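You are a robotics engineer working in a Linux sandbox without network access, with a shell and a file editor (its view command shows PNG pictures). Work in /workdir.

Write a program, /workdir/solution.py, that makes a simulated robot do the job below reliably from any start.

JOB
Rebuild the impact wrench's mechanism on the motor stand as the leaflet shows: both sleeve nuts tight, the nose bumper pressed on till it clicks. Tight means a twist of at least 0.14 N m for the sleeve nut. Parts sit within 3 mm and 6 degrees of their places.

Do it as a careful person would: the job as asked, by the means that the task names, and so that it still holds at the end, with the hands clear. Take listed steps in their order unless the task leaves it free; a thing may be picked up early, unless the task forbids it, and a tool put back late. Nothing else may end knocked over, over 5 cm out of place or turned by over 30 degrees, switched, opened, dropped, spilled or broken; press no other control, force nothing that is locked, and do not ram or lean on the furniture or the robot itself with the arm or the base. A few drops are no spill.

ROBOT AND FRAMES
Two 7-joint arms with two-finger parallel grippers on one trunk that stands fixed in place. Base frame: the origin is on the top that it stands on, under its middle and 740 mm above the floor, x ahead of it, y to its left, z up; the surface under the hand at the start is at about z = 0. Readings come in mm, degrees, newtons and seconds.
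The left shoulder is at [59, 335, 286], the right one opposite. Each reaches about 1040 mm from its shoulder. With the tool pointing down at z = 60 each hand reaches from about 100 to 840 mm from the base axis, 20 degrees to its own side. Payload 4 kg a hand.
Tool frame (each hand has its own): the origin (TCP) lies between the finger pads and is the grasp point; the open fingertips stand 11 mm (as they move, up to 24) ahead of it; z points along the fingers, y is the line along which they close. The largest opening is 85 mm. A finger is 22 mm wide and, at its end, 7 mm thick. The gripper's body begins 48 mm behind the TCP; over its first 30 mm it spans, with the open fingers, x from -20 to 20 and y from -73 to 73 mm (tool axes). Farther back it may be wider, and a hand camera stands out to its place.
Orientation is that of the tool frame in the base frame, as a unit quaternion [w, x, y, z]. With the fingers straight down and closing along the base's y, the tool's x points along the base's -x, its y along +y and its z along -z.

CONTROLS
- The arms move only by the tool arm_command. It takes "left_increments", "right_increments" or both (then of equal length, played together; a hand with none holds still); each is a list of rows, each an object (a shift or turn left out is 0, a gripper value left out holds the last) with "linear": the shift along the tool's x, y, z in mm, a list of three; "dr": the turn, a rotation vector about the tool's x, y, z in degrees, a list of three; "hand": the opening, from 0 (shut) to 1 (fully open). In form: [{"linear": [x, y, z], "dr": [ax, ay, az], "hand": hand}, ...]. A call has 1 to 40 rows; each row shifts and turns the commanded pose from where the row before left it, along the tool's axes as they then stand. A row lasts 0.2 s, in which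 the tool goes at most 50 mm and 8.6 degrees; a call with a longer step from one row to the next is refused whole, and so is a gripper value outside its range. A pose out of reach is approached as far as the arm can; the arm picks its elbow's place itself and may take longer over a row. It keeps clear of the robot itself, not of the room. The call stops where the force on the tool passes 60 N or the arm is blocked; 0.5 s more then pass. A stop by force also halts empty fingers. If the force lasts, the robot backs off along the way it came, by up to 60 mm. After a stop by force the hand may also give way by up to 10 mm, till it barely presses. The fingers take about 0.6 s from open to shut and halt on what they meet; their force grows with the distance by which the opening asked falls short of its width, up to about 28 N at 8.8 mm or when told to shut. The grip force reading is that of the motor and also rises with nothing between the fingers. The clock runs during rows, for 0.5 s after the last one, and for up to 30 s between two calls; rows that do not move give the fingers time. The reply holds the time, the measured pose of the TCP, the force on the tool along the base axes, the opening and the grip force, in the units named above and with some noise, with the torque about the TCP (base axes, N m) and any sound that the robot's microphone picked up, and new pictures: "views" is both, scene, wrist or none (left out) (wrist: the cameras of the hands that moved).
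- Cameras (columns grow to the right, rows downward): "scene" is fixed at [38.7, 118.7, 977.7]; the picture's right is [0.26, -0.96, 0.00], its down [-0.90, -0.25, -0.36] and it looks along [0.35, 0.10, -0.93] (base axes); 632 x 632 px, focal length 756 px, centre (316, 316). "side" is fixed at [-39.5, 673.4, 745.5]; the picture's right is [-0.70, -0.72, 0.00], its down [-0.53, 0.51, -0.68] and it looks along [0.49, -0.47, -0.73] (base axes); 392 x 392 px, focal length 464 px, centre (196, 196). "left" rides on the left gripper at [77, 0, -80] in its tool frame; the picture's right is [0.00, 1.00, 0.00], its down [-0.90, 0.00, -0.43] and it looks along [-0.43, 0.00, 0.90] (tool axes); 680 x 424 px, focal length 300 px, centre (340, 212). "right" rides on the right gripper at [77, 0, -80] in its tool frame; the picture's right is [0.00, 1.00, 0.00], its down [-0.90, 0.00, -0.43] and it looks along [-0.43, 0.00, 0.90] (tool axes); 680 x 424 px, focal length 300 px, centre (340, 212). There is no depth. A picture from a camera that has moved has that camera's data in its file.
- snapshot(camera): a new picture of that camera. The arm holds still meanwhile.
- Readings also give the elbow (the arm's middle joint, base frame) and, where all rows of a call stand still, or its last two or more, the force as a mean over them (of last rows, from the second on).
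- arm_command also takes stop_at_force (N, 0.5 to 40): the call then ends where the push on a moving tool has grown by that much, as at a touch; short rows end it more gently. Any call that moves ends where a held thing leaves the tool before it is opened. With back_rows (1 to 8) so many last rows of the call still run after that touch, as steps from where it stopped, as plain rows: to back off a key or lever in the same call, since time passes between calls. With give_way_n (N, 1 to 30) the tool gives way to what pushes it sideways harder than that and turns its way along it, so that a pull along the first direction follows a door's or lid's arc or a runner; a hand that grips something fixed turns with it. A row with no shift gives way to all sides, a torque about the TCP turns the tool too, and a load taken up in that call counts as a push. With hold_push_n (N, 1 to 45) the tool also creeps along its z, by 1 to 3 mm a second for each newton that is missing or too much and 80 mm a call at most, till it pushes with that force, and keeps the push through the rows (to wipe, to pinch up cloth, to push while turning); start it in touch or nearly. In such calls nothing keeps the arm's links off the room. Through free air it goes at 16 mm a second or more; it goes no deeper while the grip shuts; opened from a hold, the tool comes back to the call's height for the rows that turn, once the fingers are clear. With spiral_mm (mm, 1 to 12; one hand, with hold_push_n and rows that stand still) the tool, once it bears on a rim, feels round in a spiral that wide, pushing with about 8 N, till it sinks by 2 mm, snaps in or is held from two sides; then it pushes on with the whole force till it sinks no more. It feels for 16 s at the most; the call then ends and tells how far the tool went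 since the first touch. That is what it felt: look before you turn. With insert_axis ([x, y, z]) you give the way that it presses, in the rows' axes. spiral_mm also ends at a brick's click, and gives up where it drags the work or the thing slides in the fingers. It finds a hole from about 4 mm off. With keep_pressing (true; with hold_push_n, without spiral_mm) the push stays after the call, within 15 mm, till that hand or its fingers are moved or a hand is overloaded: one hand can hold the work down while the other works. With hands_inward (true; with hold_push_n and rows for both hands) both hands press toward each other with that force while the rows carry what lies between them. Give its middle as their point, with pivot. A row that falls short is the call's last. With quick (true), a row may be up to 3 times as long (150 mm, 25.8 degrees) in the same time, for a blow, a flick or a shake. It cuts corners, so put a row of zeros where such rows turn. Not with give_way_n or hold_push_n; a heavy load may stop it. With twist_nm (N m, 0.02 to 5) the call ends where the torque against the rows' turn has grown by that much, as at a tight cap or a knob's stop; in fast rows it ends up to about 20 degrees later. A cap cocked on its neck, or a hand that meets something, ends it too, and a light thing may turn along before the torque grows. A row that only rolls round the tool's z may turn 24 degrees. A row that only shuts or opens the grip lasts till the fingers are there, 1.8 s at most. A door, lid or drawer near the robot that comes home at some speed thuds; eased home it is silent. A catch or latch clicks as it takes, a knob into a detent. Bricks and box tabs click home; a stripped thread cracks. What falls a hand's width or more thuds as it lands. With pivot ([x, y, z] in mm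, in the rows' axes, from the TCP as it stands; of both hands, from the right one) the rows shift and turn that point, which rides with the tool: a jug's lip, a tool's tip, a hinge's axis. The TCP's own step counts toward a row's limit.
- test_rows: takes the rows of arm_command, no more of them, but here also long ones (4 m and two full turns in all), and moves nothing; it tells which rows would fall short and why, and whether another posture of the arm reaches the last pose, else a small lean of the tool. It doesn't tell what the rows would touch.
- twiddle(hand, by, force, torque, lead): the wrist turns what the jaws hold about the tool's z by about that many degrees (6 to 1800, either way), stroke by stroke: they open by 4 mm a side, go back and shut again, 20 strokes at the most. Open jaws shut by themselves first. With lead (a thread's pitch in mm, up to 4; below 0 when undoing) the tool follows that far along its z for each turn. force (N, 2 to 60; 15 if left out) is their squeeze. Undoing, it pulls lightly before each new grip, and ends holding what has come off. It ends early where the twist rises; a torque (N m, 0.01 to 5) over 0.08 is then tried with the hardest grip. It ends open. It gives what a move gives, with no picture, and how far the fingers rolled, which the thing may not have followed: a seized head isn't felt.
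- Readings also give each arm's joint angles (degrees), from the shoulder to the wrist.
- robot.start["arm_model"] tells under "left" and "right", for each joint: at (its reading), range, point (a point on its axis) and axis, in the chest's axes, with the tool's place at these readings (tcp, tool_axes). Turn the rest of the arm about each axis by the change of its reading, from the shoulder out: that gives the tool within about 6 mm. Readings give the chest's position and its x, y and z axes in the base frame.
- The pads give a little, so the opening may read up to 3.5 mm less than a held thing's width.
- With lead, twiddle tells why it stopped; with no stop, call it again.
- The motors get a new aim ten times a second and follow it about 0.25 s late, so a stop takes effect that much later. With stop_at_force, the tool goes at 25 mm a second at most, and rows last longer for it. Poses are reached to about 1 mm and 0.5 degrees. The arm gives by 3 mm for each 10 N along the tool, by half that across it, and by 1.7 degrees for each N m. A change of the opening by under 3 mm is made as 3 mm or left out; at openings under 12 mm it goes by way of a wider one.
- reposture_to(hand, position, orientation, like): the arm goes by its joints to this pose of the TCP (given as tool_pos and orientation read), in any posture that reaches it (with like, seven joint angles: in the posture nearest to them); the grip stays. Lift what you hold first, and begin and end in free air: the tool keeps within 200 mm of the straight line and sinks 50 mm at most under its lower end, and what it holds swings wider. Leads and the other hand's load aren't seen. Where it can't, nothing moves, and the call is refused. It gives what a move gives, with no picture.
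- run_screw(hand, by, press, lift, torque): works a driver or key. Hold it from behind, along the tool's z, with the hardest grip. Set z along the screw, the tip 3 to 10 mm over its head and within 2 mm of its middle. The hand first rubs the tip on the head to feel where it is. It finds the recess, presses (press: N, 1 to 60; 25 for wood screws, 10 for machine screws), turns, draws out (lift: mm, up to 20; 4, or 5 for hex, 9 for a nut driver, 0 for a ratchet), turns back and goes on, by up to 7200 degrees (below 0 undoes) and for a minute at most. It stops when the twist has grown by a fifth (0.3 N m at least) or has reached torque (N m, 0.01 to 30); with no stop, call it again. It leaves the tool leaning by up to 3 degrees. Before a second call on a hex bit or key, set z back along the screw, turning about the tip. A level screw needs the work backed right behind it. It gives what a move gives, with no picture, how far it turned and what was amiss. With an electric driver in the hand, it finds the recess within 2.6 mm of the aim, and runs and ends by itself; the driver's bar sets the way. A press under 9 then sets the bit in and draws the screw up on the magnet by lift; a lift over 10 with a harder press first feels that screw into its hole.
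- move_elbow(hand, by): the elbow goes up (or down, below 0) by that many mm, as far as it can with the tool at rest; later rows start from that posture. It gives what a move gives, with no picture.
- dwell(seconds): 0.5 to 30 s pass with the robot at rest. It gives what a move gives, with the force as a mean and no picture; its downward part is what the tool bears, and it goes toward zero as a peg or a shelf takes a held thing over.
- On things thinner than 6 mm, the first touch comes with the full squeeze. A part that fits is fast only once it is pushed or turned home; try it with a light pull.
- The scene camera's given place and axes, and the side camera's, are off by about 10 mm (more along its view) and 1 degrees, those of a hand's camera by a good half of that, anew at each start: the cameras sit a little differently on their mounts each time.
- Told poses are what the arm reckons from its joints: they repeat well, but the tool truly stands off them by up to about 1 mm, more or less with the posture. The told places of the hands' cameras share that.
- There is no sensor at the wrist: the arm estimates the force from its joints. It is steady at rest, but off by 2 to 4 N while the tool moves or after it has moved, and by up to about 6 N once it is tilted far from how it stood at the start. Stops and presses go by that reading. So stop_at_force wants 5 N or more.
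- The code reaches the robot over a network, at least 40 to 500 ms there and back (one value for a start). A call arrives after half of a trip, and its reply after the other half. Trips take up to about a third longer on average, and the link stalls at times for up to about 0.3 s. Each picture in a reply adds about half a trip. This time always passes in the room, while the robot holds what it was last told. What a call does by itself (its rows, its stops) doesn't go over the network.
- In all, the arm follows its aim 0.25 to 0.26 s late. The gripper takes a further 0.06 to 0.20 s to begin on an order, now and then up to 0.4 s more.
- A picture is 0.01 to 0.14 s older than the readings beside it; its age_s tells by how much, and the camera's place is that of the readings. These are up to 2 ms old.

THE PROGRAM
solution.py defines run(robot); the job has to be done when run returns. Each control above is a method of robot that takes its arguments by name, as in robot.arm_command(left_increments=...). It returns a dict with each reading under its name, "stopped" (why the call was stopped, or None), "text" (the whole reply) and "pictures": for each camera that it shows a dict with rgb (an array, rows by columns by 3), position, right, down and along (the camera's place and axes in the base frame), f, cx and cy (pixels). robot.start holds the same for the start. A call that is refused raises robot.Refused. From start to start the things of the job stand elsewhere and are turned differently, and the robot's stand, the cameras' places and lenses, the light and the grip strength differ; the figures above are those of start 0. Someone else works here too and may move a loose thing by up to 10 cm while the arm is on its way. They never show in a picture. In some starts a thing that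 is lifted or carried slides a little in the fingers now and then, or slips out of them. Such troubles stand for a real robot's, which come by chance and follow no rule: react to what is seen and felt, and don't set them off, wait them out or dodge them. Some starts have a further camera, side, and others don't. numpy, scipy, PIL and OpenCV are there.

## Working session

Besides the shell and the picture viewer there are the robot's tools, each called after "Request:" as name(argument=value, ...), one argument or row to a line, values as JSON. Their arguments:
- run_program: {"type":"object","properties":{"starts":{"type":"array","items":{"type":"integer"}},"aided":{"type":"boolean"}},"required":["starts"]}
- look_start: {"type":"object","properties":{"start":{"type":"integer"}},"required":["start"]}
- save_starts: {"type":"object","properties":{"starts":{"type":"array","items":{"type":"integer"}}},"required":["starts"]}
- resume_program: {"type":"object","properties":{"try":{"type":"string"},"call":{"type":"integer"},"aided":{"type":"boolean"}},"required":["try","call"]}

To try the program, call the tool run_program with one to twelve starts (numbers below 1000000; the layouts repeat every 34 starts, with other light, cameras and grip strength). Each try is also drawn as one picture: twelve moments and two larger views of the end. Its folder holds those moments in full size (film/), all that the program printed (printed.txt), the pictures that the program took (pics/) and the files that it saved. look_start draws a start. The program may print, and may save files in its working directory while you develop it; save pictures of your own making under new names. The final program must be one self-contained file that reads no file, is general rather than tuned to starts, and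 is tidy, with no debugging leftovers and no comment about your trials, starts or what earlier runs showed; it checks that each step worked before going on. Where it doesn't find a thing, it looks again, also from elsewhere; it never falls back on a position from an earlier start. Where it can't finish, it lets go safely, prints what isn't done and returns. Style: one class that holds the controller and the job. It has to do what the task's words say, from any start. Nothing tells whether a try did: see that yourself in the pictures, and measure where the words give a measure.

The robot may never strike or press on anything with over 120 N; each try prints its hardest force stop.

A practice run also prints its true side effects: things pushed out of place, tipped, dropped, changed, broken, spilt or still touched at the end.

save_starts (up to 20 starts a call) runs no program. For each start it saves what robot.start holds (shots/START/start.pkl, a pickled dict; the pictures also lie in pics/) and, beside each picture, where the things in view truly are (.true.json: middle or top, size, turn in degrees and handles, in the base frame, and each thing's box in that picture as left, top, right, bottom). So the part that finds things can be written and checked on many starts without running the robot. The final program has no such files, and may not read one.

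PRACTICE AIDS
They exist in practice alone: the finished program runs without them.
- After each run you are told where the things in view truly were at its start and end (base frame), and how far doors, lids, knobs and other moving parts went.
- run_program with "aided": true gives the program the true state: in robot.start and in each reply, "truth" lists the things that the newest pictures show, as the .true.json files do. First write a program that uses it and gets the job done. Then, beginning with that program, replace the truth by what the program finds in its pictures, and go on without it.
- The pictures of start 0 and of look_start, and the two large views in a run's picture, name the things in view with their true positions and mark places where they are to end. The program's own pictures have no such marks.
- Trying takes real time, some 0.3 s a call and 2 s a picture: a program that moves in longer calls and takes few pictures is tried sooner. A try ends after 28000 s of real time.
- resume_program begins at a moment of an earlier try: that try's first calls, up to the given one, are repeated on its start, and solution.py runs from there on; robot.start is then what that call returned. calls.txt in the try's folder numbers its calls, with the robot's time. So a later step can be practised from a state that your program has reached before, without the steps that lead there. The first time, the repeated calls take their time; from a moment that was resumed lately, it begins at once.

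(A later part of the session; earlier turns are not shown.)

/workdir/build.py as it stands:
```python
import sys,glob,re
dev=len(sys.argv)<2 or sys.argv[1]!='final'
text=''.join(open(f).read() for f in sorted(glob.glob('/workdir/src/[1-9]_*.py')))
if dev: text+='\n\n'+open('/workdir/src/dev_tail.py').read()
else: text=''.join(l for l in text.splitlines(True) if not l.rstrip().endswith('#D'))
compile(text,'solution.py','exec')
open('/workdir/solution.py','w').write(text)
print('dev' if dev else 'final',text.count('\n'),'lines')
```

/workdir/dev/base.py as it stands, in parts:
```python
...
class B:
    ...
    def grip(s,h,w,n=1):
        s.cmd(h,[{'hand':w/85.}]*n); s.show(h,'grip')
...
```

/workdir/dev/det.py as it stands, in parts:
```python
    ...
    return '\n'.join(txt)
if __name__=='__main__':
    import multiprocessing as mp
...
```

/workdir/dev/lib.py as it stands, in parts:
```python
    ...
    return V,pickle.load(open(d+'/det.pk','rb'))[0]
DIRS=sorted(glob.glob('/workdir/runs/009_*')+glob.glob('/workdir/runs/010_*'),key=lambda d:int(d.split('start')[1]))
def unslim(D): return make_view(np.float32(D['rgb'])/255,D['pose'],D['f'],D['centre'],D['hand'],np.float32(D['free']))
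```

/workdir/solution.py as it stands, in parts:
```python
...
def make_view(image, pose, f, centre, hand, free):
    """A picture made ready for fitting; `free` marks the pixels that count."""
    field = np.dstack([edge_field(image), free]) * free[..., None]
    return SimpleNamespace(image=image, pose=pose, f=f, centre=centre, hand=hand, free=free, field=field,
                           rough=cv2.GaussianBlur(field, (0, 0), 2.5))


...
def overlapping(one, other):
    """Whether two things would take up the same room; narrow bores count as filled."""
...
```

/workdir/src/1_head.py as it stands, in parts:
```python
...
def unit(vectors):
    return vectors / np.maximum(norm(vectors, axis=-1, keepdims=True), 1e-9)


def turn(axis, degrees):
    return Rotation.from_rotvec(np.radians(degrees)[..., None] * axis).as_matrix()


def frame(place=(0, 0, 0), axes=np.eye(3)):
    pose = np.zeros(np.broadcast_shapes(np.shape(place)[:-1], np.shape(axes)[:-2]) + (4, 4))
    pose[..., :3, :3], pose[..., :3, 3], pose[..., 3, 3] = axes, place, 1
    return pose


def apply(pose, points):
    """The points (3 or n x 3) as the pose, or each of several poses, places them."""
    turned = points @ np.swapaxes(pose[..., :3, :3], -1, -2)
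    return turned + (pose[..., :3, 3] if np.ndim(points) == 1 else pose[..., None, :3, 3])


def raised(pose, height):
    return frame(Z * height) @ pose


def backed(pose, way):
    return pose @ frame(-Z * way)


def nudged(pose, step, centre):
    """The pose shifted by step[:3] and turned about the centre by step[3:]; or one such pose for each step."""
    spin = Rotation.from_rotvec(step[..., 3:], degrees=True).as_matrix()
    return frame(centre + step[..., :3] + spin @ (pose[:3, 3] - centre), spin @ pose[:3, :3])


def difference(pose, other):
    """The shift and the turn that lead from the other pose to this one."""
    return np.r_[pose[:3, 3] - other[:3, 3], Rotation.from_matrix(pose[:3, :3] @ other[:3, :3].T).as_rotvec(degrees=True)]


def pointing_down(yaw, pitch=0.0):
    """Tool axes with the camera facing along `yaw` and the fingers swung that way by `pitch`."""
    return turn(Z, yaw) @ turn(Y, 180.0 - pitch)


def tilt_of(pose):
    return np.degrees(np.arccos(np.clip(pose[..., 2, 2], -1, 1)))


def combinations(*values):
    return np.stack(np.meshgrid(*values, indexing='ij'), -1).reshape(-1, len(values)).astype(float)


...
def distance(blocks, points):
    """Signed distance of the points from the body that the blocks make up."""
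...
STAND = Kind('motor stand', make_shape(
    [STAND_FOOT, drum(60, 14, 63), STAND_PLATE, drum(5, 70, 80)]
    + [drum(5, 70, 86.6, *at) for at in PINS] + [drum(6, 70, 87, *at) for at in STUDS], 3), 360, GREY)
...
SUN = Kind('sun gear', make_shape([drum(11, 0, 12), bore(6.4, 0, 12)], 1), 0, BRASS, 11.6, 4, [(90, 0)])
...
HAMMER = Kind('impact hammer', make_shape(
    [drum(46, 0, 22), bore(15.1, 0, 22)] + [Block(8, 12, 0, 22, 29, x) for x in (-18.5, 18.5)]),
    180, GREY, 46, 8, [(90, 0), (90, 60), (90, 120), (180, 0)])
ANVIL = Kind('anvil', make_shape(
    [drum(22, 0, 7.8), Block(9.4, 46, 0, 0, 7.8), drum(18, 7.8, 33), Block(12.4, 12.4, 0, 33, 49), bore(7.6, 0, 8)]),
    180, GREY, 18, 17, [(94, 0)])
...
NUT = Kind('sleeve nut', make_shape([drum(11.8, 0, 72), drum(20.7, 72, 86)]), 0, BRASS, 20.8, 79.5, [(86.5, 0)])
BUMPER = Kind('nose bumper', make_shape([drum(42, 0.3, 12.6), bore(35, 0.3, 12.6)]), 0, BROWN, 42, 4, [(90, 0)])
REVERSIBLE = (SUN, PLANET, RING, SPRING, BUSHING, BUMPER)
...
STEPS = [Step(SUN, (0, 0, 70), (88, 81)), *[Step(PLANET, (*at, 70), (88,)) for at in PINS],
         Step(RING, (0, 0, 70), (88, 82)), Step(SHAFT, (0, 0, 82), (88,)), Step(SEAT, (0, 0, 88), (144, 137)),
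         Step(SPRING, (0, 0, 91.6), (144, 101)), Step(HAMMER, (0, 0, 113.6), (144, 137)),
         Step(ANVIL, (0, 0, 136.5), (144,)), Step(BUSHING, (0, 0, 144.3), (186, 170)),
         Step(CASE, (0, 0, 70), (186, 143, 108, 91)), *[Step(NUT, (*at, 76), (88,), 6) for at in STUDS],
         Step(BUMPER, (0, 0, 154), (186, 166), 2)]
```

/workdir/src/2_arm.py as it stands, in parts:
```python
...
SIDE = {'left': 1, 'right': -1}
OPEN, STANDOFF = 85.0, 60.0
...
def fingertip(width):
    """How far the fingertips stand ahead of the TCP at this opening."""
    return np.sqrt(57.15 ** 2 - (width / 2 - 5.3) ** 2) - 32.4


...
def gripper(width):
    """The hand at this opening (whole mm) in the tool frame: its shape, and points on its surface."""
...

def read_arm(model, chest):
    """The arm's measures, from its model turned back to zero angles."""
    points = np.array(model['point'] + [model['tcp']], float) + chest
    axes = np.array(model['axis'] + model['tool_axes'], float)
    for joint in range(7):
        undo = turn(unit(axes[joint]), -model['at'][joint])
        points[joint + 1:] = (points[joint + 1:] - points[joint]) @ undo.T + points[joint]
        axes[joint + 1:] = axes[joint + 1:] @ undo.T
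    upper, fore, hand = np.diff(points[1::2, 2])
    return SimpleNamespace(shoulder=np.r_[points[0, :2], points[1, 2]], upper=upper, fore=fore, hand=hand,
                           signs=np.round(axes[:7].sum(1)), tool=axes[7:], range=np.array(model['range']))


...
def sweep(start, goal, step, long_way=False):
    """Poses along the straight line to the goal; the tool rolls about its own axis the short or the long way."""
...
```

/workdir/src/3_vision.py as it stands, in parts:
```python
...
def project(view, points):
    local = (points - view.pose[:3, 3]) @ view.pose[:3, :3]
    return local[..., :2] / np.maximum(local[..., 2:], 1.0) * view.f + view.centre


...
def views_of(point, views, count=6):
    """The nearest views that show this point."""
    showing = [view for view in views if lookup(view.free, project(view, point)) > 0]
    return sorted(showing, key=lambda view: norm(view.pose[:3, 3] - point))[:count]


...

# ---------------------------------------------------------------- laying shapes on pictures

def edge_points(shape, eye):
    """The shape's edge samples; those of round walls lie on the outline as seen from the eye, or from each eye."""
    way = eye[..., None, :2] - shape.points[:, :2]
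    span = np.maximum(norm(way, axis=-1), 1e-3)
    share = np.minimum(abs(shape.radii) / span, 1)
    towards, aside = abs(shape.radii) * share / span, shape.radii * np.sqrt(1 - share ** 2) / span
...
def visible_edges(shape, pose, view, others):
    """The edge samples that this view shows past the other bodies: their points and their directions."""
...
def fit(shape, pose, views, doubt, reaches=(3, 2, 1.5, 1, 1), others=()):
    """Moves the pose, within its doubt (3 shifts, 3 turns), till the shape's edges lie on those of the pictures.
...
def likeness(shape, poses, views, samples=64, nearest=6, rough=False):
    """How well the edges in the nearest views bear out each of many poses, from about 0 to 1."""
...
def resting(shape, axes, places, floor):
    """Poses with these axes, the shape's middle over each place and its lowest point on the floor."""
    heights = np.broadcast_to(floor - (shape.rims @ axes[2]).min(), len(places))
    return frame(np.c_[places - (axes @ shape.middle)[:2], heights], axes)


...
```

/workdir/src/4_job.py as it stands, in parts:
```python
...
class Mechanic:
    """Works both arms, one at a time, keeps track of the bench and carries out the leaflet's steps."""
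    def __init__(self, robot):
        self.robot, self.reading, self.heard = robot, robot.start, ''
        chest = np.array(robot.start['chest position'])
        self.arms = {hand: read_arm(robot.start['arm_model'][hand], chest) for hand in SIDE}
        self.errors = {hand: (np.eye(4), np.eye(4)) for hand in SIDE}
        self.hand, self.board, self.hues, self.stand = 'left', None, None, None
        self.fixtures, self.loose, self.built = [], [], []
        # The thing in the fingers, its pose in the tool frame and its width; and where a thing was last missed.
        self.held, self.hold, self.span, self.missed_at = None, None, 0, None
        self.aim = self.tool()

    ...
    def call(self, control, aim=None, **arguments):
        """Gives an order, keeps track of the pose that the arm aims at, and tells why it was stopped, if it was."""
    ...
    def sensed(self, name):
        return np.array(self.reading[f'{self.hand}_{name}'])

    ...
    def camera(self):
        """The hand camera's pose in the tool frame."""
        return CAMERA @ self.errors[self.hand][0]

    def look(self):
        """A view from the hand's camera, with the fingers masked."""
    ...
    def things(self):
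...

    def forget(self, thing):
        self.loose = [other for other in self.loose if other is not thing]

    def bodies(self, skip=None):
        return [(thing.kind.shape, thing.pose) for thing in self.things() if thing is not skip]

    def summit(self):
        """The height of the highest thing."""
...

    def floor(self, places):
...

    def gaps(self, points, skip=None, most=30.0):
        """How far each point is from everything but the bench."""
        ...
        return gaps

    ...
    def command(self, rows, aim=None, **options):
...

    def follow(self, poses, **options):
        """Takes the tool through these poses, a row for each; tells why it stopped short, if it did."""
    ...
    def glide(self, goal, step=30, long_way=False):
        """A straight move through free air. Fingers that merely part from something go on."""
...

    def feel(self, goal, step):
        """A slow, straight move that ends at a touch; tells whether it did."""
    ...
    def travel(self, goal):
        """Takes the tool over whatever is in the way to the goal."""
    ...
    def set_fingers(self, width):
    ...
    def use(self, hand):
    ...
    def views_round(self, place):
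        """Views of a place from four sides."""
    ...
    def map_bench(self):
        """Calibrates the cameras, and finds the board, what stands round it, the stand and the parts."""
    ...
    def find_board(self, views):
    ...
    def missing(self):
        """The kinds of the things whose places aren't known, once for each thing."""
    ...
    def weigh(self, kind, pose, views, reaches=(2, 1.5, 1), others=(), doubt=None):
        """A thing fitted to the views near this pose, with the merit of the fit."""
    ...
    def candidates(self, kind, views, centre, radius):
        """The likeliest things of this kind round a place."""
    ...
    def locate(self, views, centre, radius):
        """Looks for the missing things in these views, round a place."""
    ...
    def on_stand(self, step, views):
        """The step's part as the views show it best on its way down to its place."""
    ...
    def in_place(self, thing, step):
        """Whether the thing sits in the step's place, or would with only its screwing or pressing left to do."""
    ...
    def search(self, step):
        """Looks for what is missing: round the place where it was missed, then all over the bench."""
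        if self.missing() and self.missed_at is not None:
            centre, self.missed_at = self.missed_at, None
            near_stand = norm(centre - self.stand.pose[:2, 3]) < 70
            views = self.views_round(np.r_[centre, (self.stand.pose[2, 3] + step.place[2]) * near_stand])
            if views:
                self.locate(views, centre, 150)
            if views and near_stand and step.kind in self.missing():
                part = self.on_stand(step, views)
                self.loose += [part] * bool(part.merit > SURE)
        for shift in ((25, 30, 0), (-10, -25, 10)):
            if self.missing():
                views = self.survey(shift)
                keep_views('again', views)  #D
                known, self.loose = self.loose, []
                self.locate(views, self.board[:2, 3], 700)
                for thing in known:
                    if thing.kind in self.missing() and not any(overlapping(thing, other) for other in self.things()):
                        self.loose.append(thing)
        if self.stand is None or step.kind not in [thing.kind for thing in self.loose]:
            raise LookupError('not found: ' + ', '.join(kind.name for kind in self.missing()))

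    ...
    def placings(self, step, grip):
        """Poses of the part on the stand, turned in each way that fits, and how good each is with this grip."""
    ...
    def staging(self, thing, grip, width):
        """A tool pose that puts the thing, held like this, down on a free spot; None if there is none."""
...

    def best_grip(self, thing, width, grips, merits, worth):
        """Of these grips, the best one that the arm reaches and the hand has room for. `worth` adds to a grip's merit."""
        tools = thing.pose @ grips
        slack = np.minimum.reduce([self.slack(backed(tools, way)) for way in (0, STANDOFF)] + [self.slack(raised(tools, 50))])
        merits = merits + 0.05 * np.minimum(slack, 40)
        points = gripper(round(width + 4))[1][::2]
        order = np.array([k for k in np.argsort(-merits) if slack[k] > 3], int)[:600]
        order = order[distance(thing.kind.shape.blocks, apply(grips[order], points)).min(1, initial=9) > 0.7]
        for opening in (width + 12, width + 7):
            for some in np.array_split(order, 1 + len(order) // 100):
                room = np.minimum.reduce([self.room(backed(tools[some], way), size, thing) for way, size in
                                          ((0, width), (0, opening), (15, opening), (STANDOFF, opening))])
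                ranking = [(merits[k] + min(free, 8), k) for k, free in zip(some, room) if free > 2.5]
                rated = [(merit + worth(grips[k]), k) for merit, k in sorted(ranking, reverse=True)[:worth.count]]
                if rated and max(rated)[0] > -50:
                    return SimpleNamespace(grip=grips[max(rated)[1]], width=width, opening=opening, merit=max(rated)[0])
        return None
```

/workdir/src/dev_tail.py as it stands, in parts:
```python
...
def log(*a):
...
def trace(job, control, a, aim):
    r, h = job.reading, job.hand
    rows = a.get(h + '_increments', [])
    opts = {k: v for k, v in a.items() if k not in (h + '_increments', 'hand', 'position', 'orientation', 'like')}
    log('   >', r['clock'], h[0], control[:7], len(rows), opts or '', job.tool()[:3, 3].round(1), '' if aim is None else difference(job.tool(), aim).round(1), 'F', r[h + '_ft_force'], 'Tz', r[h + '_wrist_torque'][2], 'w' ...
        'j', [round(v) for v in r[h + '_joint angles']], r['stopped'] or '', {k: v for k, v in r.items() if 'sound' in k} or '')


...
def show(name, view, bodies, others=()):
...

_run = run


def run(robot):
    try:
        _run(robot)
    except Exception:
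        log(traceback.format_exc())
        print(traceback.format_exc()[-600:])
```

```bash
cd /workdir && grep -h 'twiddle\|twiddl' runs/014_start4/log.txt | head -6 | cut -c1-420; python3 - <<'E'
p='/workdir/src/4_job.py'
s=open(p).read()
s=s[:s.index("    def best_grip(")]
s=s.replace('''        for shift in ((25, 30, 0), (-10, -25, 10)):
            if self.missing():
''','''        for shift in ((25, 30, 0), (-10, -25, 10)):
            if {STAND.name, step.kind.name} & {kind.name for kind in self.missing()}:
''')
s=s.replace('''        # The thing in the fingers, its pose in the tool frame and its width; and where a thing was last missed.
        self.held, self.hold, self.span, self.missed_at = None, None, 0, None
''','''        self.held, self.hold = None, None  # the thing in the fingers, and its pose in the tool frame
        self.span, self.opening = 0, 0  # the fingers' width on it, and the width that lets it go
        self.missed_at = None  # where to begin looking for a thing whose place isn't known
''')
s+='''    def usable(self, thing, width, grips, merits):
        """Plans for the best of these grips that the arm reaches and the hand has room for."""
        tools = thing.pose @ grips
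        slack = np.minimum.reduce([self.slack(backed(tools, way)) for way in (0, STANDOFF)] + [self.slack(raised(tools, 50))])
        merits = merits + 0.05 * np.minimum(slack, 40)
        order = np.array([k for k in np.argsort(-merits) if slack[k] > 3], int)
        for first, opening in itertools.product(range(0, min(len(order), 900), 100), (width + 12, width + 7)):
            some = order[first:first + 100]
            some = some[distance(thing.kind.shape.blocks, apply(grips[some], gripper(round(width + 4))[1])).min(1) > 0.7]
            room = np.minimum.reduce([self.room(backed(tools[some], way), size, thing)
                                      for way, size in ((0, width), (0, opening), (15, opening), (STANDOFF, opening))])
            if room.max(initial=0) > 2.5:
                return [SimpleNamespace(pose=thing.pose, grip=grips[k], width=width, opening=opening, merit=merits[k] + min(free, 8))
                        for k, free in zip(some, room) if free > 2.5]
        return []

    def square_plan(self, thing, step):
        """The best grip from straight above that also serves to put the part on; None if there is none."""
        kind = thing.kind
        rows = combinations(range(0, 360, 10), [0], [8 * (kind is SUN)], [kind.tip], [0])
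        plans = self.usable(thing, kind.width, grip_poses(rows, kind.width), 0) if tilt_of(thing.pose) < 2 else []
        for plan in plans if kind.period else ():
            plan.merit += self.placings(step, plan.grip)[1].max()
        return max((plan for plan in plans if plan.merit > 0), key=lambda plan: plan.merit, default=None)

    def slanting_plan(self, thing):
        """The best grip by which the thing can be stood on a free spot; None if there is none."""
        plans = []
        for _ in range(1 + (thing.kind in REVERSIBLE and tilt_of(thing.pose) > 60)):
            if plans or tilt_of(thing.pose) > 60 and thing.kind in REVERSIBLE:
                thing.pose = thing.pose @ frame(2 * thing.kind.shape.middle, turn(X, 180))
            for width, grips, merits in slanting_grips(thing):
                plans += self.usable(thing, width, grips, merits)
        plans = sorted(plans, key=lambda plan: -plan.merit)[:20]
        return next((plan for plan in plans if self.staging(thing, plan.grip, plan.width) is not None), None)

    def plan_pick(self, thing, step):
        """Chooses the hand and the grip for the thing."""
        for hand in sorted(SIDE, key=lambda hand: SIDE[hand] * (self.stand.pose[1, 3] - thing.pose[1, 3])):
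            self.use(hand)
            square = self.square_plan(thing, step)
            plan = square or self.slanting_plan(thing)
            if plan:
                thing.pose, plan.square = plan.pose, bool(square)
                log('plan', thing.kind.name, self.hand, plan.square, 'pitch', round(180 - tilt_of(plan.grip)), 'pick', round(180 - tilt_of(thing.pose @ plan.grip)), 'w', plan.width, plan.opening, 'merit', round(plan.merit, 1))  #D
                return plan
        self.miss(thing)
        raise RuntimeError('neither hand can get at it')

    # ---- picking up and putting down

    def miss(self, thing):
        """Marks the thing as one that has to be found again."""
        self.loose = [other for other in self.loose if other is not thing]
        self.missed_at = thing.pose[:2, 3]

    def nearest(self, step):
        """The loose part for this step that is nearest to its place."""
        place = apply(self.stand.pose, np.array(step.place))
        return min((thing for thing in self.loose if thing.kind is step.kind), key=lambda thing: norm(thing.pose[:3, 3] - place))

    def sight(self, thing):
        """Looks at a loose thing from close by and corrects its pose; tells how far off that was."""
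        view, kind, before, others = self.look(), thing.kind, thing.pose, self.bodies(thing)
        upright = tilt_of(before) < 2
        yaws = np.arange(-kind.period / 2, kind.period / 2, 6) if upright and kind.period else [0]
        poses = nudged(before, combinations(range(-12, 13), range(-12, 13), [0], [0], [0], yaws), before[:3, 3])
        here, there = (self.weigh(kind, pose, [view], (3, 2, 1.5, 1, 1), others)
                       for pose in (before, poses[likeness(kind.shape, poses, [view]).argmax()]))
        seen = there if there.merit > here.merit + 0.04 else here
        log('sight', kind.name, difference(seen.pose, before), round(here.merit, 2), round(there.merit, 2))  #D
        show('sight', view, [(kind.shape, seen.pose)])  #D
        if seen.merit < 0.5:
            self.miss(thing)
            raise RuntimeError('it is no longer where it was')
        off = norm(apply(seen.pose, kind.shape.rims) - apply(before, kind.shape.rims), axis=1).max()
        thing.views = [view] + thing.views[:3] * bool(off < 4)
        thing.pose = seen.pose if upright else self.weigh(kind, seen.pose, thing.views, others=others).pose
        return off

    def grasp(self, step):
        """Closes the fingers on the step's part; tells whether they hold it from straight above."""
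        for _ in range(3):
            thing = self.nearest(step)
            plan = self.plan_pick(thing, step)
            self.set_fingers(plan.opening)
            self.travel(backed(thing.pose @ plan.grip, STANDOFF))
            if self.sight(thing) < 4:
                break
        self.miss(thing)
        self.opening = plan.width + 7
        self.glide(backed(thing.pose @ plan.grip, 22), 15)
        if self.feel(thing.pose @ plan.grip, 3):
            raise RuntimeError('the fingers met something on their way down')
        self.set_fingers(plan.width - 6 if thing.kind is BUMPER else 0)
        if thing.kind is not BUMPER and abs(self.width() - plan.width + 1) > 3.5:
            raise RuntimeError('the fingers closed on something else')
        self.held, self.hold, self.span = thing, centred(inverse(self.tool()) @ thing.pose), self.width()
        self.inspect(self.look(), [1.5, 0.5, 0.05, 0.1, 0.1, 3] if plan.square else [1.5, 0.5, 1, 0.1, 2, 2])
        return plan.square

    def inspect(self, view, doubt, may_have_slid=False):
        """Measures how the held thing sits between the fingers."""
        shape, tool = self.held.kind.shape, self.tool()
        own = [SimpleNamespace(**{**vars(view), 'pose': self.camera()})]
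        others = [(other, inverse(tool) @ pose) for other, pose in self.bodies()]
        hold, share = fit(shape, self.hold, own, doubt, (3, 2, 1.5, 1, 1), others)
        log('in hand', difference(hold, self.hold), round(share, 2))  #D
        if may_have_slid:
            tips = fingertip(self.width())
            overlap = tips - apply(self.hold, shape.rims)[:, 2].min()
            ways, swings = combinations(np.arange(0, min(overlap, 30)), range(-30, 31, 3)).T
            poses = nudged(self.hold, np.c_[np.outer(ways, -tool[2, :3]), np.outer(swings, Y)], Z * (tips - 6))
            slid, slid_share = fit(shape, poses[likeness(shape, poses, own).argmax()], own, [1, 0.3, 2, 0.1, 3, 3], (2, 1.5, 1), others)
            log('  slid?', difference(slid, self.hold), round(slid_share, 2), slid_share > 1.2 * share + 0.03)  #D
            if slid_share > 1.2 * share + 0.03:
                hold = slid
        self.hold = hold
        true_hold(self)  #D
        show('hand', own[0], [(shape, hold)], others)  #D

    def fetch(self, step):
        """Takes the step's part up from straight above. Where it can't be taken so, it is first stood on a free spot."""
        for _ in range(4):
            square = self.grasp(step)
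            self.glide(raised(self.aim, 45 if step.kind is NUT and square else 20), 8)
            if square:
                return
            self.set_down()
        raise RuntimeError('it will not stand for a grip from above')

    def free_pose(self):
        """A tool pose that puts the held thing down on a free spot."""
        goal = self.staging(self.held, inverse(self.hold), self.opening - 7)
        if goal is None:
            raise RuntimeError('there is no free spot to put it down')
        return goal

    def set_down(self):
        """Stands the held thing on a free spot, and lets go."""
        thing, shape = self.held, self.held.kind.shape
        goal = self.free_pose()
        self.travel(raised(goal, 20))
        pose = goal @ self.hold
        self.inspect(self.look(), [0.5, 0.3, 0.5, 0.1, 2, 1], True)
        goal = pose @ inverse(self.hold)
        self.glide(raised(goal, 12))
        self.feel(raised(goal, -6), 1.5)
        self.release()
        if tilt_of(pose) < 80:
            place = apply(pose, shape.middle)[None, :2]
            upright = Rotation.align_vectors([Z], [pose[:3, 2]])[0].as_matrix() @ pose[:3, :3]
            pose = resting(shape, upright, place, self.floor(place))[0]
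        thing.pose, thing.views = pose, []
        self.loose.append(thing)

    def release(self):
        """Opens the fingers and draws them back."""
        if self.held:
            self.held, self.missed_at = None, self.aim[:2, 3]
        if self.width() < self.opening - 2:
            self.set_fingers(self.opening)
        self.glide(backed(self.aim, 45), 9)

    def let_go(self):
        """Lowers whatever is still in the fingers, however it hangs there, onto the bench, and takes the hand away."""
        if self.held and self.gaps(self.load(self.aim)).min() > 3:
            self.span = self.width()
            path = sweep(self.aim, self.grounded(), 10)
            if min(self.gaps(self.load(path)).min(), self.room(path, self.span).min()) < 2:
                self.travel(raised(self.free_pose(), 30))
            self.feel(raised(self.grounded(), -4), 3)
        self.release()

    def grounded(self):
        """The tool pose straight below, at which the held thing reaches the bench."""
        load = self.load(self.aim)
        return raised(self.aim, -(load[:, 2] - self.floor(load[:, :2])).min())

    # ---- putting on

    def check_stand(self, view):
        """Corrects the stand's pose, and with it those of the parts on it, by a close view."""
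        others = self.bodies(self.stand) + [(self.held.kind.shape, self.tool() @ self.hold)]
        before = self.stand.pose
        pose, share = fit(STAND.shape, before, [view], [2, 2, 0.05, 0.05, 0.05, 2], (4, 3, 2, 1.5, 1, 1), others)
        log('stand', difference(pose, before), round(share, 2))  #D
        show('stand', view, [(STAND.shape, pose)], others)  #D
        if share < 0.25:
            found = self.candidates(STAND, self.views_round(before[:3, 3] + 50 * Z), before[:2, 3], 130)
            pose = max(found, key=lambda stand: stand.merit).pose
            pose = pose @ frame(axes=turn(Z, 180.0 * (pose[:3, 0] @ before[:3, 0] < 0)))
            log('stand again', difference(pose, before), max(stand.merit for stand in found))  #D
        for thing in [self.stand] + self.built:
            thing.pose = pose @ inverse(before) @ thing.pose

    def height(self):
        """How high the held part's base is over the stand's."""
        return (inverse(self.stand.pose) @ self.tool() @ self.hold)[2, 3]

    def over(self, place, height):
        """The tool pose that holds the part at this height over its place."""
        return self.stand.pose @ raised(place, height - place[2, 3]) @ inverse(self.hold)

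    def line_up(self, place, height):
        """Holds the part over its place, and measures both anew."""
        self.travel(self.over(place, height))
        view = self.look()
        self.inspect(view, [1, 0.5, 0.05, 0.1, 0.1, 3], True)
        if tilt_of(self.hold) < 172:
            raise RuntimeError('it hangs askew in the fingers')
        self.check_stand(view)

    def lower(self, step, place):
        """Lowers the part, feeling for its way where it catches; tells whether it went on."""
        rest, heights = step.place[2] + step.proud, [step.gates[0] + 7]
        while heights[-1] > rest - 3:
            heights.append(heights[-1] - (1.5 if any(-3 < heights[-1] - gate < 7 for gate in (*step.gates, rest)) else 4))
        self.travel(self.over(place, heights[0]))
        self.follow(np.array([self.over(place, height) for height in heights[1:]]), stop_at_force=7)
        log('down at', round(self.height() - rest, 1))  #D
        before = np.inf
        while rest + 2.5 < self.height() < before - 1:
            before = self.height()
            self.command([{}] * 3, hold_push_n=8, spiral_mm=3)
            log('spiral', round(self.height() - rest, 1), self.reading['stopped'])  #D
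        return self.height() < max(rest + 2.5, step.gates[-1] - 5)

    def insert(self, step):
        """Brings the held part to its place on the stand."""
        poses, merits = self.placings(step, inverse(self.hold))
        place, hover = poses[merits.argmax()], step.gates[0] + 8
        log('placing', round(np.degrees(np.arctan2(place[1, 0], place[0, 0]))), round(merits.max(), 1))  #D
        clear = max(hover + 17, self.summit() - self.stand.pose[2, 3] + 20)
        self.line_up(place, clear)
        for _ in range(3):
            self.line_up(place, hover)
            if self.lower(step, place):
                return
            self.glide(raised(self.aim, hover - self.height()), 6)
        self.glide(raised(self.aim, clear - self.height()))
        raise RuntimeError('it will not go on')

    def tighten(self, step):
        """Screws the held nut down till it is tight."""
        self.held, self.missed_at = None, self.aim[:2, 3]
        if tilt_of(self.aim) < 178.5:
            self.set_fingers(self.opening)
            upright = Rotation.align_vectors([-Z], [self.aim[:3, 2]])[0].as_matrix() @ self.aim[:3, :3]
            self.glide(frame([*apply(self.stand.pose, np.array(step.place))[:2], self.aim[2, 3]], upright))
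        for _ in range(7):
            stopped = self.call('twiddle', hand=self.hand, by=1800, torque=NUT_TWIST, lead=NUT_LEAD)
            log('twiddle', round(self.height() - step.place[2], 1), stopped)  #D
            if 'twist' in stopped and self.height() < step.place[2] + 3:
                return
            if stopped:
                self.call('twiddle', hand=self.hand, by=-540, lead=-NUT_LEAD)
                raise RuntimeError('it does not run down its thread: ' + stopped)
        raise RuntimeError('it does not come tight')

    def press(self, step):
        """Presses the bumper down with the fingertips till it clicks."""
        width, top = 33, step.kind.shape.rims[:, 2].max()
        for attempt in range(3):
            tool = frame(apply(self.stand.pose, np.array(step.place)) + Z * (top + fingertip(width)),
                         turn(Z, 60 * attempt * np.sign(self.sensed('joint angles')[6])) @ self.aim[:3, :3])
            self.set_fingers(width)
            self.travel(raised(tool, 25))
            self.feel(raised(tool, -2), 1.5)
            log('touch', round(self.tool()[2, 3] - tool[2, 3], 1))  #D
            self.command([{}] * 8, hold_push_n=26)
            log('pressed', round(self.tool()[2, 3] - tool[2, 3], 1), self.heard)  #D
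            self.glide(raised(tool, 45), 9)
            self.set_fingers(self.opening)
            if 'snap' in self.heard or 'click' in self.heard:
                return
        raise RuntimeError('it has not clicked')

    def put_on(self, step):
        """Does one step of the leaflet from wherever its part is now, and checks it."""
        part = self.nearest(step)
        there = self.in_place(part, step)
        if not there:
            self.fetch(step)
            self.insert(step)
        elif step.kind is NUT:
            self.grasp(step)
        if self.held:
            if step.kind is NUT:
                self.tighten(step)
            self.release()
            part = self.on_stand(step, [self.look()])
            show('sits', part.views[0], [(step.kind.shape, part.pose)], self.bodies())  #D
            if part.merit < SEEN or not self.in_place(part, step):
                raise RuntimeError('it is not seen in its place')
        self.miss(part)
        if step.kind is BUMPER:
            self.press(step)
        part.pose = self.stand.pose @ frame(step.place)
        self.built.append(part)

    def carry_out(self, step):
        """Tries the step till it has worked; tells whether it has."""
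        log('\\n=====', step.kind.name)  #D
        self.heard = ''
        for attempt in range(12):
            try:
                if attempt:
                    self.let_go()
                if self.board is None:
                    self.map_bench()
                self.search(step)
                self.put_on(step)
                return True
            except (RuntimeError, self.robot.Refused) as trouble:
                print(f'{step.kind.name}: {trouble}')
                log('!!!', trouble)  #D
            except LookupError as trouble:
                print(trouble)
                log(traceback.format_exc())  #D
                break
        return False

    def run(self):
        done = len(list(itertools.takewhile(self.carry_out, STEPS)))
        for tidy in (self.let_go, self.park):
            try:
                tidy()
            except (RuntimeError, self.robot.Refused) as trouble:
                print(f'while taking the hand away: {trouble}')
        print('Done.' if done == len(STEPS) else 'Not put on: ' + ', '.join(step.kind.name for step in STEPS[done:]))


def run(robot):
    Mechanic(robot).run()
'''
s=s.replace('''    def forget(self, thing):
        self.loose = [other for other in self.loose if other is not thing]

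''','')
s=s.replace('''        plans = []
        for _ in range(1 + (thing.kind in REVERSIBLE and tilt_of(thing.pose) > 60)):
            if plans or tilt_of(thing.pose) > 60 and thing.kind in REVERSIBLE:
                thing.pose = thing.pose @ frame(2 * thing.kind.shape.middle, turn(X, 180))
''','''        plans, poses = [], [thing.pose]
        if thing.kind in REVERSIBLE and tilt_of(thing.pose) > 60:
            poses.append(thing.pose @ frame(2 * thing.kind.shape.middle, turn(X, 180)))
        for thing.pose in poses:
''')
open(p,'w').write(s)

p='/workdir/src/2_arm.py'
s=open(p).read()
s=s.replace('''def read_arm(''','''def reserve(points):
    """The room kept round points of the hand: the farther back from the fingertips, the more."""
    return np.clip(0.08 * (10 - points[:, 2]), 0, 12)


def grip_poses(rows, width):
    """Tool poses in a thing's frame. A row gives the yaw and pitch, how far the fingers stand aside from a point on
    the thing's axis, that point's height, and how far the fingertips reach past it."""
    yaw, pitch, aside, height, inset = rows.T
    return frame(height[:, None] * Z, pointing_down(yaw, pitch)) @ frame(-np.c_[aside, 0 * aside, fingertip(width) - inset])


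def centred(hold):
    """A round thing's pose in the tool frame, once the fingers have closed on it."""
    axis = hold[:3, 2]
    axes = Rotation.align_vectors([axis * [1, 0, 1]], [axis])[0].as_matrix() @ hold[:3, :3]
    return frame(hold[:3, 3] * [1, 0, 1], axes)


def leanings(thing):
    """The angles at which the thing may be let go: it falls upright from them, or from upside down gets onto its side."""
    shape = thing.kind.shape
    tipping = np.degrees(np.arctan2(shape.blocks[0].corner, shape.balance))
    halfway = [90] * bool(tilt_of(thing.pose) > 135 and (90, 0) in thing.kind.lying)
    return np.array([0] + [lean for lean in (8, 15, 25, 35, 50, 62, 70) if lean < tipping - 8] + halfway)


def leant(shape, grip, lean):
    """The thing's pose on the floor, leaning so as to spare the hand some of its tilt."""
    return resting(shape, turn(unit(np.cross(grip[:3, 2], -Z)), lean), np.zeros((1, 2)), 0)[0]


def headroom(shape, grip, width, leans):
    """The hand's clearance over the floor as it puts the thing down at each lean."""
    points = gripper(round(width + 8))[1]
    heights = apply(np.array([leant(shape, grip, lean) @ grip for lean in leans]), points)[..., 2]
    return (2 * heights - reserve(points)).min(1)


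def slanting_grips(thing):
    """For each round stretch of the thing: its width, and grips on it that can put the thing down, with their merits."""
    shape, leans = thing.kind.shape, leanings(thing)
    for block in shape.blocks:
        length = block.high - block.low
        if block.solid and 10 < block.length == 2 * block.corner and not block.taper:
            heights = np.linspace(block.low, block.high, 5)[1:4] if length > 10 else [block.low + length / 2]
            rows = combinations([0], range(-140, 141, 10), [0, -6, 6], heights, [3, 6])
            grips = grip_poses(rows, block.length)
            clear = np.array([headroom(shape, grip, block.length, leans) > 4 for grip in grips])
            lean = leans[clear.argmax(1)]
            merits = (0.05 * min(length, 30) - 0.04 * abs(rows[:, 3] - shape.balance) - 0.15 * abs(rows[:, 2])
                      - 0.1 * lean - 0.03 * abs(abs(rows[:, 1]) - lean))
            yaws = frame(axes=turn(Z, np.arange(0, 360, 15)))
            grips = (yaws[:, None] @ grips[clear.any(1)]).reshape(-1, 4, 4)
            merits, tools = np.tile(merits[clear.any(1)], len(yaws)), thing.pose @ grips
            keep = (tilt_of(tools) > 105) & (abs(tools[:, 2, 1]) < 0.6)
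            if keep.any():
                yield block.length, grips[keep], (merits + 0.03 * tilt_of(tools) - 3 * abs(tools[:, 2, 1]))[keep]


def read_arm(''')
open(p,'w').write(s)
p='/workdir/src/1_head.py'
s=open(p).read()
s=s.rstrip('\n')+'''
NUT_LEAD, NUT_TWIST = 1.0, 0.25
'''
s=s.replace("\n\n\n\n","\n\n\n")
open(p,'w').write(s)
p='/workdir/src/3_vision.py'
s=open(p).read()
s=s.replace('''# ---------------------------------------------------------------- laying shapes on pictures

''','''# ---------------------------------------------------------------- laying shapes on pictures

# The least merit of a fit that finds a thing, and of one that bears out a place known otherwise.
SURE, SEEN = 0.55, 0.3


''')
open(p,'w').write(s)
p='/workdir/src/dev_tail.py'
s=open(p).read()
s=s.replace("{k: v for k, v in r.items() if 'sound' in k} or '')","r.get('heard') or '')")
s=s.replace("r['stopped'] or '',","(r['stopped'] or '').replace('; the commanded pose is now the measured one', '').replace('the force on the tool changed by as much as was asked; the commanded pose now lies on the row\\'s line, as far along as the tool got', 'touch'),")
s=s.replace('''_run = run
''','''TRUTH = [None]


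def true_hold(job):
    if TRUTH[0]:
        pose = job.tool() @ job.hold
        c = apply(pose, job.held.kind.shape.middle)
        mine = [t for t in TRUTH[0] if job.held.kind.name in t['name']]
        if mine:
            t = min(mine, key=lambda t: norm(np.array(t['centre']) - c))
            log('  true', (np.array(t['centre']) - c).round(1), 'tilt', t.get('tilt'), round(float(tilt_of(pose))), 'yaw', t.get('yaw'))


class Spy:
    def __init__(self, robot):
        self._r = robot

    def __getattr__(self, name):
        return getattr(self._r, name)

    def snapshot(self, **a):
        r = self._r.snapshot(**a)
        TRUTH[0] = r.get('truth')
        return r


_run = run
''').replace("_run(robot)","_run(Spy(robot))")
open(p,'w').write(s)
E
python3 build.py
```

```text
   > 778.6 r twiddle 0 {'by': 1800, 'torque': 0.2, 'lead': 1.0} [381.3 210.  196.9]  F [0.2, 0.5, -1.4] Tz 0.04 w 31.8 0.0 j [70, 50, 28, 53, -21, 81, -169]  
twiddle 80.6 ['fingers rolled: 930.0', 'strokes: 6']
   > 848.5 r twiddle 0 {'by': 1800, 'torque': 0.2, 'lead': 1.0} [381.1 209.7 194.5]  F [-1.2, 1.0, -2.1] Tz 0.12 w 31.8 0.1 j [70, 49, 25, 54, -18, 79, -161]  
twiddle 78.2 ['fingers rolled: 890.0', 'strokes: 6']
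   > 887.1 r twiddle 0 {'by': 1800, 'torque': 0.2, 'lead': 1.0} [380.3 210.7 193. ]  F [0.1, -0.3, -3.0] Tz 0.19 w 31.8 0.1 j [65, 48, 13, 54, -9, 77, -109] the twist at the wrist rose to the torque asked for 
twiddle 76.7 ['fingers rolled: 322.0', 'strokes: 4', 'stopped: the twist at the wrist rose to the torque asked for']
dev 1464 lines
```

```bash
cd /workdir && python3 - <<'E'
p='/workdir/src/4_job.py'
s=open(p).read()
s=s.replace('''            self.set_fingers(self.opening)
        self.glide(backed(self.aim, 45), 9)
''','''            self.set_fingers(self.opening)
        if self.aim[2, 3] < 240:
            self.glide(backed(self.aim, 45), 9)
''')
a=s.index("        width, top = 33, step")
b=s.index("            self.set_fingers(width)\n            self.travel(raised(tool, 25))")
s=s[:a]+'''        width = 33
        reach = frame(Z * (step.kind.shape.rims[:, 2].max() + fingertip(width)), pointing_down(0))
        poses, merits = self.placings(step, reach)
        for attempt in range(3):
            sector = np.arange(len(poses)) * 6 // len(poses) % 3 == attempt
            tool = self.stand.pose @ poses[sector][merits[sector].argmax()] @ reach
'''+s[b:]
s=s.replace("except (RuntimeError, self.robot.Refused) as trouble:\n                print(f'{step.kind.name}: {trouble}')\n                log('!!!', trouble)  #D",
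"except (RuntimeError, ValueError, self.robot.Refused) as trouble:\n                print(f'{step.kind.name}: {trouble}')\n                log('!!!', trouble, traceback.format_exc() if isinstance(trouble, ValueError) else '')  #D")
open(p,'w').write(s)
E
python3 build.py; ls shots | tr '\n' ' '; cat > dev/off.py <<'E'
import sys,os,pickle,glob,json,time
os.makedirs('/tmp/off',exist_ok=True); os.chdir('/tmp/off')
exec(open('/workdir/solution.py').read())
VERB=[True]
def log(*a):
    if VERB[0]: print(*a)
def show(*a,**k): pass
def keep_views(*a): pass
def unslim(D): return make_view(np.float32(D['rgb'])/255,D['pose'],D['f'],D['centre'],D['hand'],np.float32(D['free']))
def truth(s): 
    out={}
    for f in sorted(glob.glob(f'/workdir/shots/{s%34}/pics/*.true.json')):
        for t in json.load(open(f))['things']: out[(t['name'],tuple(t['centre']))]=t
    return list(out.values())
def old_survey(d):
    V=[]
    P,mounts,spots=pickle.load(open(d+'/ba.pk','rb'))
    for h in('right','left'):
        for k in range(12):
            c=pickle.load(open(f'{d}/{h}{k}.pkl','rb'))['pic']
            free=np.zeros((424,680),np.float32); free[3:-3,3:-3]=1; free[262:,:250]=0; free[262:,430:]=0
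            V.append(make_view(np.float32(c['rgb'])/255,P[len(V)],300.4,np.array([339.5,211.5]),h,free))
    return V
def survey_of(d):
    f=glob.glob(d+'/001_survey.pk')
    return [unslim(D) for D in pickle.load(open(f[0],'rb'))] if f else old_survey(d)
def job_for(s):
    start=pickle.load(open(f'/workdir/shots/{s%34}/start.pkl','rb'))
    j=Mechanic(SimpleNamespace(start=start,Refused=KeyError))
    j.use=lambda hand: setattr(j,'hand',hand)
    return j
def start_of(d): return int(d.split('start')[1])
def save(ims,cols,out='/workdir/pics/m.png'):
    h=max(i.shape[0] for i in ims);w=max(i.shape[1] for i in ims)
    W=np.zeros((h*((len(ims)+cols-1)//cols),w*cols,3),np.uint8)
    for k,i in enumerate(ims): W[(k//cols)*h:(k//cols)*h+i.shape[0],(k%cols)*w:(k%cols)*w+i.shape[1]]=i
    cv2.imwrite(out,W[:,:,::-1])
E
cat > dev/t1.py <<'E'
exec(open('/workdir/dev/off.py').read())
VERB[0]=False
for d in sys.argv[1:]:
    d='/workdir/'+d; s=start_of(d); V=survey_of(d); j=job_for(s); t=time.time()
    j.find_board(V)
    allc=[]; oc=j.candidates
    def cand(*a):
        r=oc(*a); allc.extend(r); return r
    j.candidates=cand
    j.locate(V,j.board[:2,3],480); T=truth(s)
    print('start',s,'time',round(time.time()-t),'missing',[k.name for k in j.missing()],'min merit',round(min(x.merit for x in j.things()),2))
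    for x in j.things():
        c=apply(x.pose,x.kind.shape.middle); tt=min((t for t in T if x.kind.name in t['name']),key=lambda t:norm(t['centre']-c))
        if norm(tt['centre']-c)>2.5 or abs(tt['tilt']%180-tilt_of(x.pose))>4: print('   off',x.kind.name,c-tt['centre'],tt['tilt'],round(tilt_of(x.pose)),round(x.merit,2))
    false=sorted([x for x in allc if not any(overlapping(x,o) for o in j.things())],key=lambda x:-x.merit)[:4]
    print('   false',[(x.kind.name,round(float(x.merit),2),round(tilt_of(x.pose))) for x in false])
    t=time.time()
    for step in STEPS:
        x=j.nearest(step)
        try:
            p=j.plan_pick(x,step)
            if not p.square: print('   slant',x.kind.name,j.hand,'tilt',round(tilt_of(x.pose)),'pitch',round(180-tilt_of(p.grip)),'pick',round(180-tilt_of(x.pose@p.grip)),'w',p.width,'lean',round(tilt_of(j.staging(x,p.grip,p.width)@inverse(p.grip))),round(p.merit,1))
        except RuntimeError as e: print('   NO PLAN',x.kind.name,x.pose[:3,3])
        j.miss(x); x.pose=j.stand.pose@frame(step.place); j.built.append(x)
    print('   plan time',round(time.time()-t),flush=True)
E
(OMP_NUM_THREADS=1 timeout 570 python3 dev/t1.py runs/014_start{2,24,27} runs/010_start{1,11} > /tmp/a.txt 2>&1 &) ; OMP_NUM_THREADS=1 timeout 570 python3 dev/t1.py runs/010_start{3,14,22,29,32} > /tmp/b.txt 2>&1; sleep 5; cat /tmp/a.txt /tmp/b.txt
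```

```text
dev 1467 lines
0 1 10 11 12 13 14 15 16 17 18 19 2 20 21 22 23 24 25 26 27 28 29 3 30 31 32 33 4 5 6 7 8 9 start 2 time 65 missing [] min merit 0.85
   off impact hammer [ 0.14  0.01 -3.14] 0 178 1.09
   false [('nose bumper', 0.73, 0), ('cam shaft', 0.72, 113), ('nose bumper', 0.71, 0), ('nose bumper', 0.71, 0)]
   slant sun gear left tilt 0 pitch 20 pick 20 w 11 lean 0 12.3
   slant planet gear left tilt 0 pitch 10 pick 10 w 14.9 lean 0 13.9
   slant planet gear left tilt 0 pitch 10 pick 10 w 14.9 lean 0 13.9
   slant impact hammer left tilt 178 pitch 140 pick 39 w 46 lean 90 4.7
   slant anvil right tilt 0 pitch 10 pick 10 w 18 lean 0 14.5
   slant bronze bushing right tilt 0 pitch 20 pick 20 w 26 lean 0 11.5
   plan time 4
start 24 time 65 missing [] min merit 0.9
   off impact hammer [-1.61 -0.72 -3.48] 0 179 1.07
   false [('nose bumper', 0.72, 89), ('nose bumper', 0.71, 0), ('nose bumper', 0.68, 0), ('nose bumper', 0.64, 0)]
   slant sun gear left tilt 0 pitch 10 pick 10 w 11 lean 0 13.6
   slant planet gear left tilt 0 pitch 10 pick 10 w 14.9 lean 0 13.5
   slant impact hammer left tilt 179 pitch 140 pick 39 w 46 lean 90 4.8
   slant bronze bushing right tilt 0 pitch 10 pick 10 w 26 lean 0 12.7
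   slant nose bumper right tilt 0 pitch 30 pick 30 w 42 lean 0 7.1
   plan time 6
start 27 time 62 missing [] min merit 0.84
   off impact hammer [-0.96  0.37 -2.25] 0 179 1.1
   false [('impact hammer', 0.78, 178), ('nose bumper', 0.73, 0), ('spring seat', 0.72, 131), ('spring seat', 0.72, 134)]
   slant planet gear left tilt 0 pitch 0 pick 0 w 14.9 lean 0 9.7
   slant spring seat left tilt 0 pitch 10 pick 10 w 19.8 lean 0 12.4
   slant impact hammer left tilt 179 pitch 140 pick 41 w 46 lean 90 4.7
   slant anvil right tilt 0 pitch 10 pick 10 w 18 lean 0 14.1
   slant bronze bushing right tilt 0 pitch 20 pick 20 w 26 lean 0 11.6
   plan time 6
start 1 time 61 missing [] min merit 0.78
   off impact hammer [-1.74 -0.92 -0.92] 0 179 1.03
   false [('impact hammer', 0.76, 174), ('ring gear', 0.67, 91), ('nose bumper', 0.67, 0), ('ring gear', 0.65, 91)]
   slant planet gear left tilt 0 pitch 10 pick 10 w 14.9 lean 0 13.6
   slant planet gear left tilt 0 pitch 30 pick 30 w 14.9 lean 0 11.2
   slant planet gear left tilt 0 pitch 10 pick 10 w 14.9 lean 0 10.9
   slant impact hammer left tilt 179 pitch 140 pick 41 w 46 lean 90 4.7
   slant anvil right tilt 0 pitch 20 pick 20 w 18 lean 0 13.7
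   slant nose bumper right tilt 39 pitch 60 pick 31 w 42 lean 8 6.2
   plan time 7
start 3 time 65 missing [] min merit 0.64
   off impact hammer [-1.39 -2.08 -2.67] 0 178 1.09
   false [('spring seat', 0.83, 0), ('nose bumper', 0.71, 0), ('bronze bushing', 0.68, 0), ('nose bumper', 0.68, 0)]
   slant sun gear left tilt 0 pitch 30 pick 30 w 11 lean 0 6.7
   slant planet gear left tilt 0 pitch 10 pick 10 w 14.9 lean 0 13.5
   slant planet gear left tilt 0 pitch 20 pick 20 w 14.9 lean 0 12.1
   slant planet gear left tilt 0 pitch 20 pick 20 w 14.9 lean 0 12.0
   slant spring seat left tilt 0 pitch 10 pick 10 w 19.8 lean 0 12.4
   slant impact hammer left tilt 178 pitch 140 pick 38 w 46 lean 90 4.8
   slant anvil right tilt 19 pitch 20 pick 5 w 18 lean 0 13.8
   slant bronze bushing right tilt 0 pitch 10 pick 10 w 26 lean 0 9.6
   plan time 6
start 14 time 65 missing [] min merit 0.77
   off impact hammer [ 0.74  0.14 -0.48] 0 178 1.12
   false [('ring gear', 0.7, 90), ('nose bumper', 0.7, 0), ('nose bumper', 0.69, 0), ('nose bumper', 0.68, 0)]
   slant sun gear left tilt 0 pitch 10 pick 10 w 11 lean 0 13.6
   slant planet gear left tilt 0 pitch 30 pick 30 w 14.9 lean 0 11.2
   slant planet gear left tilt 0 pitch 10 pick 10 w 14.9 lean 0 13.5
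   slant impact hammer left tilt 178 pitch 140 pick 38 w 46 lean 90 4.8
   NO PLAN anvil [202.02  -0.1   12.2 ]
   plan time 5
start 22 time 62 missing [] min merit 0.82
   off impact hammer [-4.35 -2.19 -4.67] 17 165 0.83
   false [('planet gear', 0.76, 0), ('nose bumper', 0.72, 0), ('cam shaft', 0.71, 112), ('nose bumper', 0.65, 0)]
   slant planet gear left tilt 0 pitch 30 pick 30 w 14.9 lean 0 11.4
   slant spring seat left tilt 0 pitch 10 pick 10 w 19.8 lean 0 12.4
   slant impact hammer left tilt 165 pitch 140 pick 31 w 46 lean 90 4.3
   slant nose bumper right tilt 18 pitch 0 pick 18 w 42 lean 0 14.9
   plan time 5
start 29 time 58 missing [] min merit 0.61
   off impact hammer [-1.35 -1.5  -0.37] 0 178 0.95
   false [('nose bumper', 0.65, 0), ('nose bumper', 0.62, 0), ('ring gear', 0.61, 0), ('cam shaft', 0.57, 107)]
   slant planet gear left tilt 0 pitch 30 pick 30 w 14.9 lean 0 7.3
   slant planet gear left tilt 0 pitch 30 pick 30 w 14.9 lean 0 11.3
   slant planet gear left tilt 0 pitch 30 pick 30 w 14.9 lean 0 11.4
   slant ring gear left tilt 0 pitch 10 pick 10 w 54.5 lean 0 13.8
   slant spring seat left tilt 0 pitch 10 pick 10 w 19.8 lean 0 12.4
   slant impact hammer left tilt 178 pitch 140 pick 38 w 46 lean 90 4.8
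   NO PLAN anvil [ 195.82 -313.75   12.06]
   slant bronze bushing right tilt 38 pitch 50 pick 12 w 26 lean 8 11.3
   slant nose bumper right tilt 0 pitch 10 pick 10 w 42 lean 0 10.1
   plan time 7
start 32 time 56 missing [] min merit 0.79
   off impact hammer [ 0.05  0.04 -2.83] 0 178 1.01
   off spring seat [ 0.1   0.92 -4.77] 35 126 0.79
   false [('impact hammer', 0.75, 179), ('nose bumper', 0.67, 86), ('nose bumper', 0.67, 0), ('nose bumper', 0.62, 0)]
   slant sun gear left tilt 0 pitch 10 pick 10 w 11 lean 0 13.8
   slant planet gear left tilt 0 pitch 10 pick 10 w 14.9 lean 0 13.6
   NO PLAN spring seat [334.38 325.79  15.01]
   slant impact hammer left tilt 178 pitch 140 pick 40 w 46 lean 90 4.7
   slant bronze bushing right tilt 0 pitch 10 pick 10 w 26 lean 0 12.5
   plan time 4
```

```bash
cd /workdir && cat > dev/t2.py <<'E'
# cache all candidates per survey
exec(open('/workdir/dev/off.py').read())
VERB[0]=False
for d in sys.argv[1:]:
    d='/workdir/'+d; s=start_of(d); V=survey_of(d); j=job_for(s)
    j.find_board(V)
    allc=[]; oc=j.candidates
    def cand(*a):
        r=oc(*a); allc.extend(r); return r
    j.candidates=cand
    j.locate(V,j.board[:2,3],480)
    pickle.dump(([(x.kind.name,x.pose,x.merit) for x in allc],[(x.kind.name,x.pose,x.merit) for x in j.things()],j.hues,j.board),open(d+'/cands.pkl','wb'))
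E
(OMP_NUM_THREADS=1 timeout 575 python3 dev/t2.py runs/014_start{2,24,27,4,15} runs/010_start{1,11} > /tmp/a.txt 2>&1 &) ; OMP_NUM_THREADS=1 timeout 575 python3 dev/t2.py runs/010_start{3,14,22,29,32,13,17} > /tmp/b.txt 2>&1; sleep 5; cat /tmp/a.txt /tmp/b.txt; ls runs/*/cands.pkl | wc -l
```

```text
11
```

```bash
cd /workdir && cat > dev/t3.py <<'E'
exec(open('/workdir/dev/off.py').read())
K={k.name:k for k in [STAND]+[s.kind for s in STEPS]}
def crop(view,shape,pose,label,size=200,dots=True):
    E=project(view,apply(pose,visible_edges(shape,pose,view,())[0]))
    if len(E)<3: return np.zeros((size,size,3),np.uint8)
    c=(E.min(0)+E.max(0))/2; h=max((E.max(0)-E.min(0)).max()/2*1.5,20); s=size/2/h; M=np.array([[s,0,size/2-s*c[0]],[0,s,size/2-s*c[1]]])
    im=(255*np.clip(cv2.warpAffine(view.image,M,(size,size),flags=cv2.INTER_CUBIC),0,1)**.7).astype(np.uint8)
    if dots:
        for u in (E@M[:,:2].T+M[:,2])[::2]: cv2.circle(im,(int(round(u[0])),int(round(u[1]))),0,(0,255,0),-1)
    cv2.putText(im,label,(2,12),0,.4,(255,255,0),1); return im
def mk(t): return SimpleNamespace(kind=K[t[0]],pose=t[1],merit=t[2])
if __name__=='__main__' and len(sys.argv)>1 and sys.argv[1]=='go':
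  ims=[]
  for d in ['014_start2','014_start27','010_start3','010_start22']:
    d='/workdir/runs/'+d; V=survey_of(d); allc,things,hues,board=pickle.load(open(d+'/cands.pkl','rb'))
    things=[mk(t) for t in things]
    false=sorted([x for x in map(mk,allc) if not any(overlapping(x,o) for o in things)],key=lambda x:-x.merit)[:4]
    for x in false+[t for t in things if t.kind in (HAMMER,BUMPER,ANVIL)]:
        v=views_of(apply(x.pose,x.kind.shape.middle),V)[0]
        ims.append(crop(v,x.kind.shape,x.pose,f'{x.kind.name[-8:]} {x.merit:.2f} {x.pose[0,3]:.0f},{x.pose[1,3]:.0f}'))
  save(ims,7)
E
python3 dev/t3.py go
```

```text
(no output)
```

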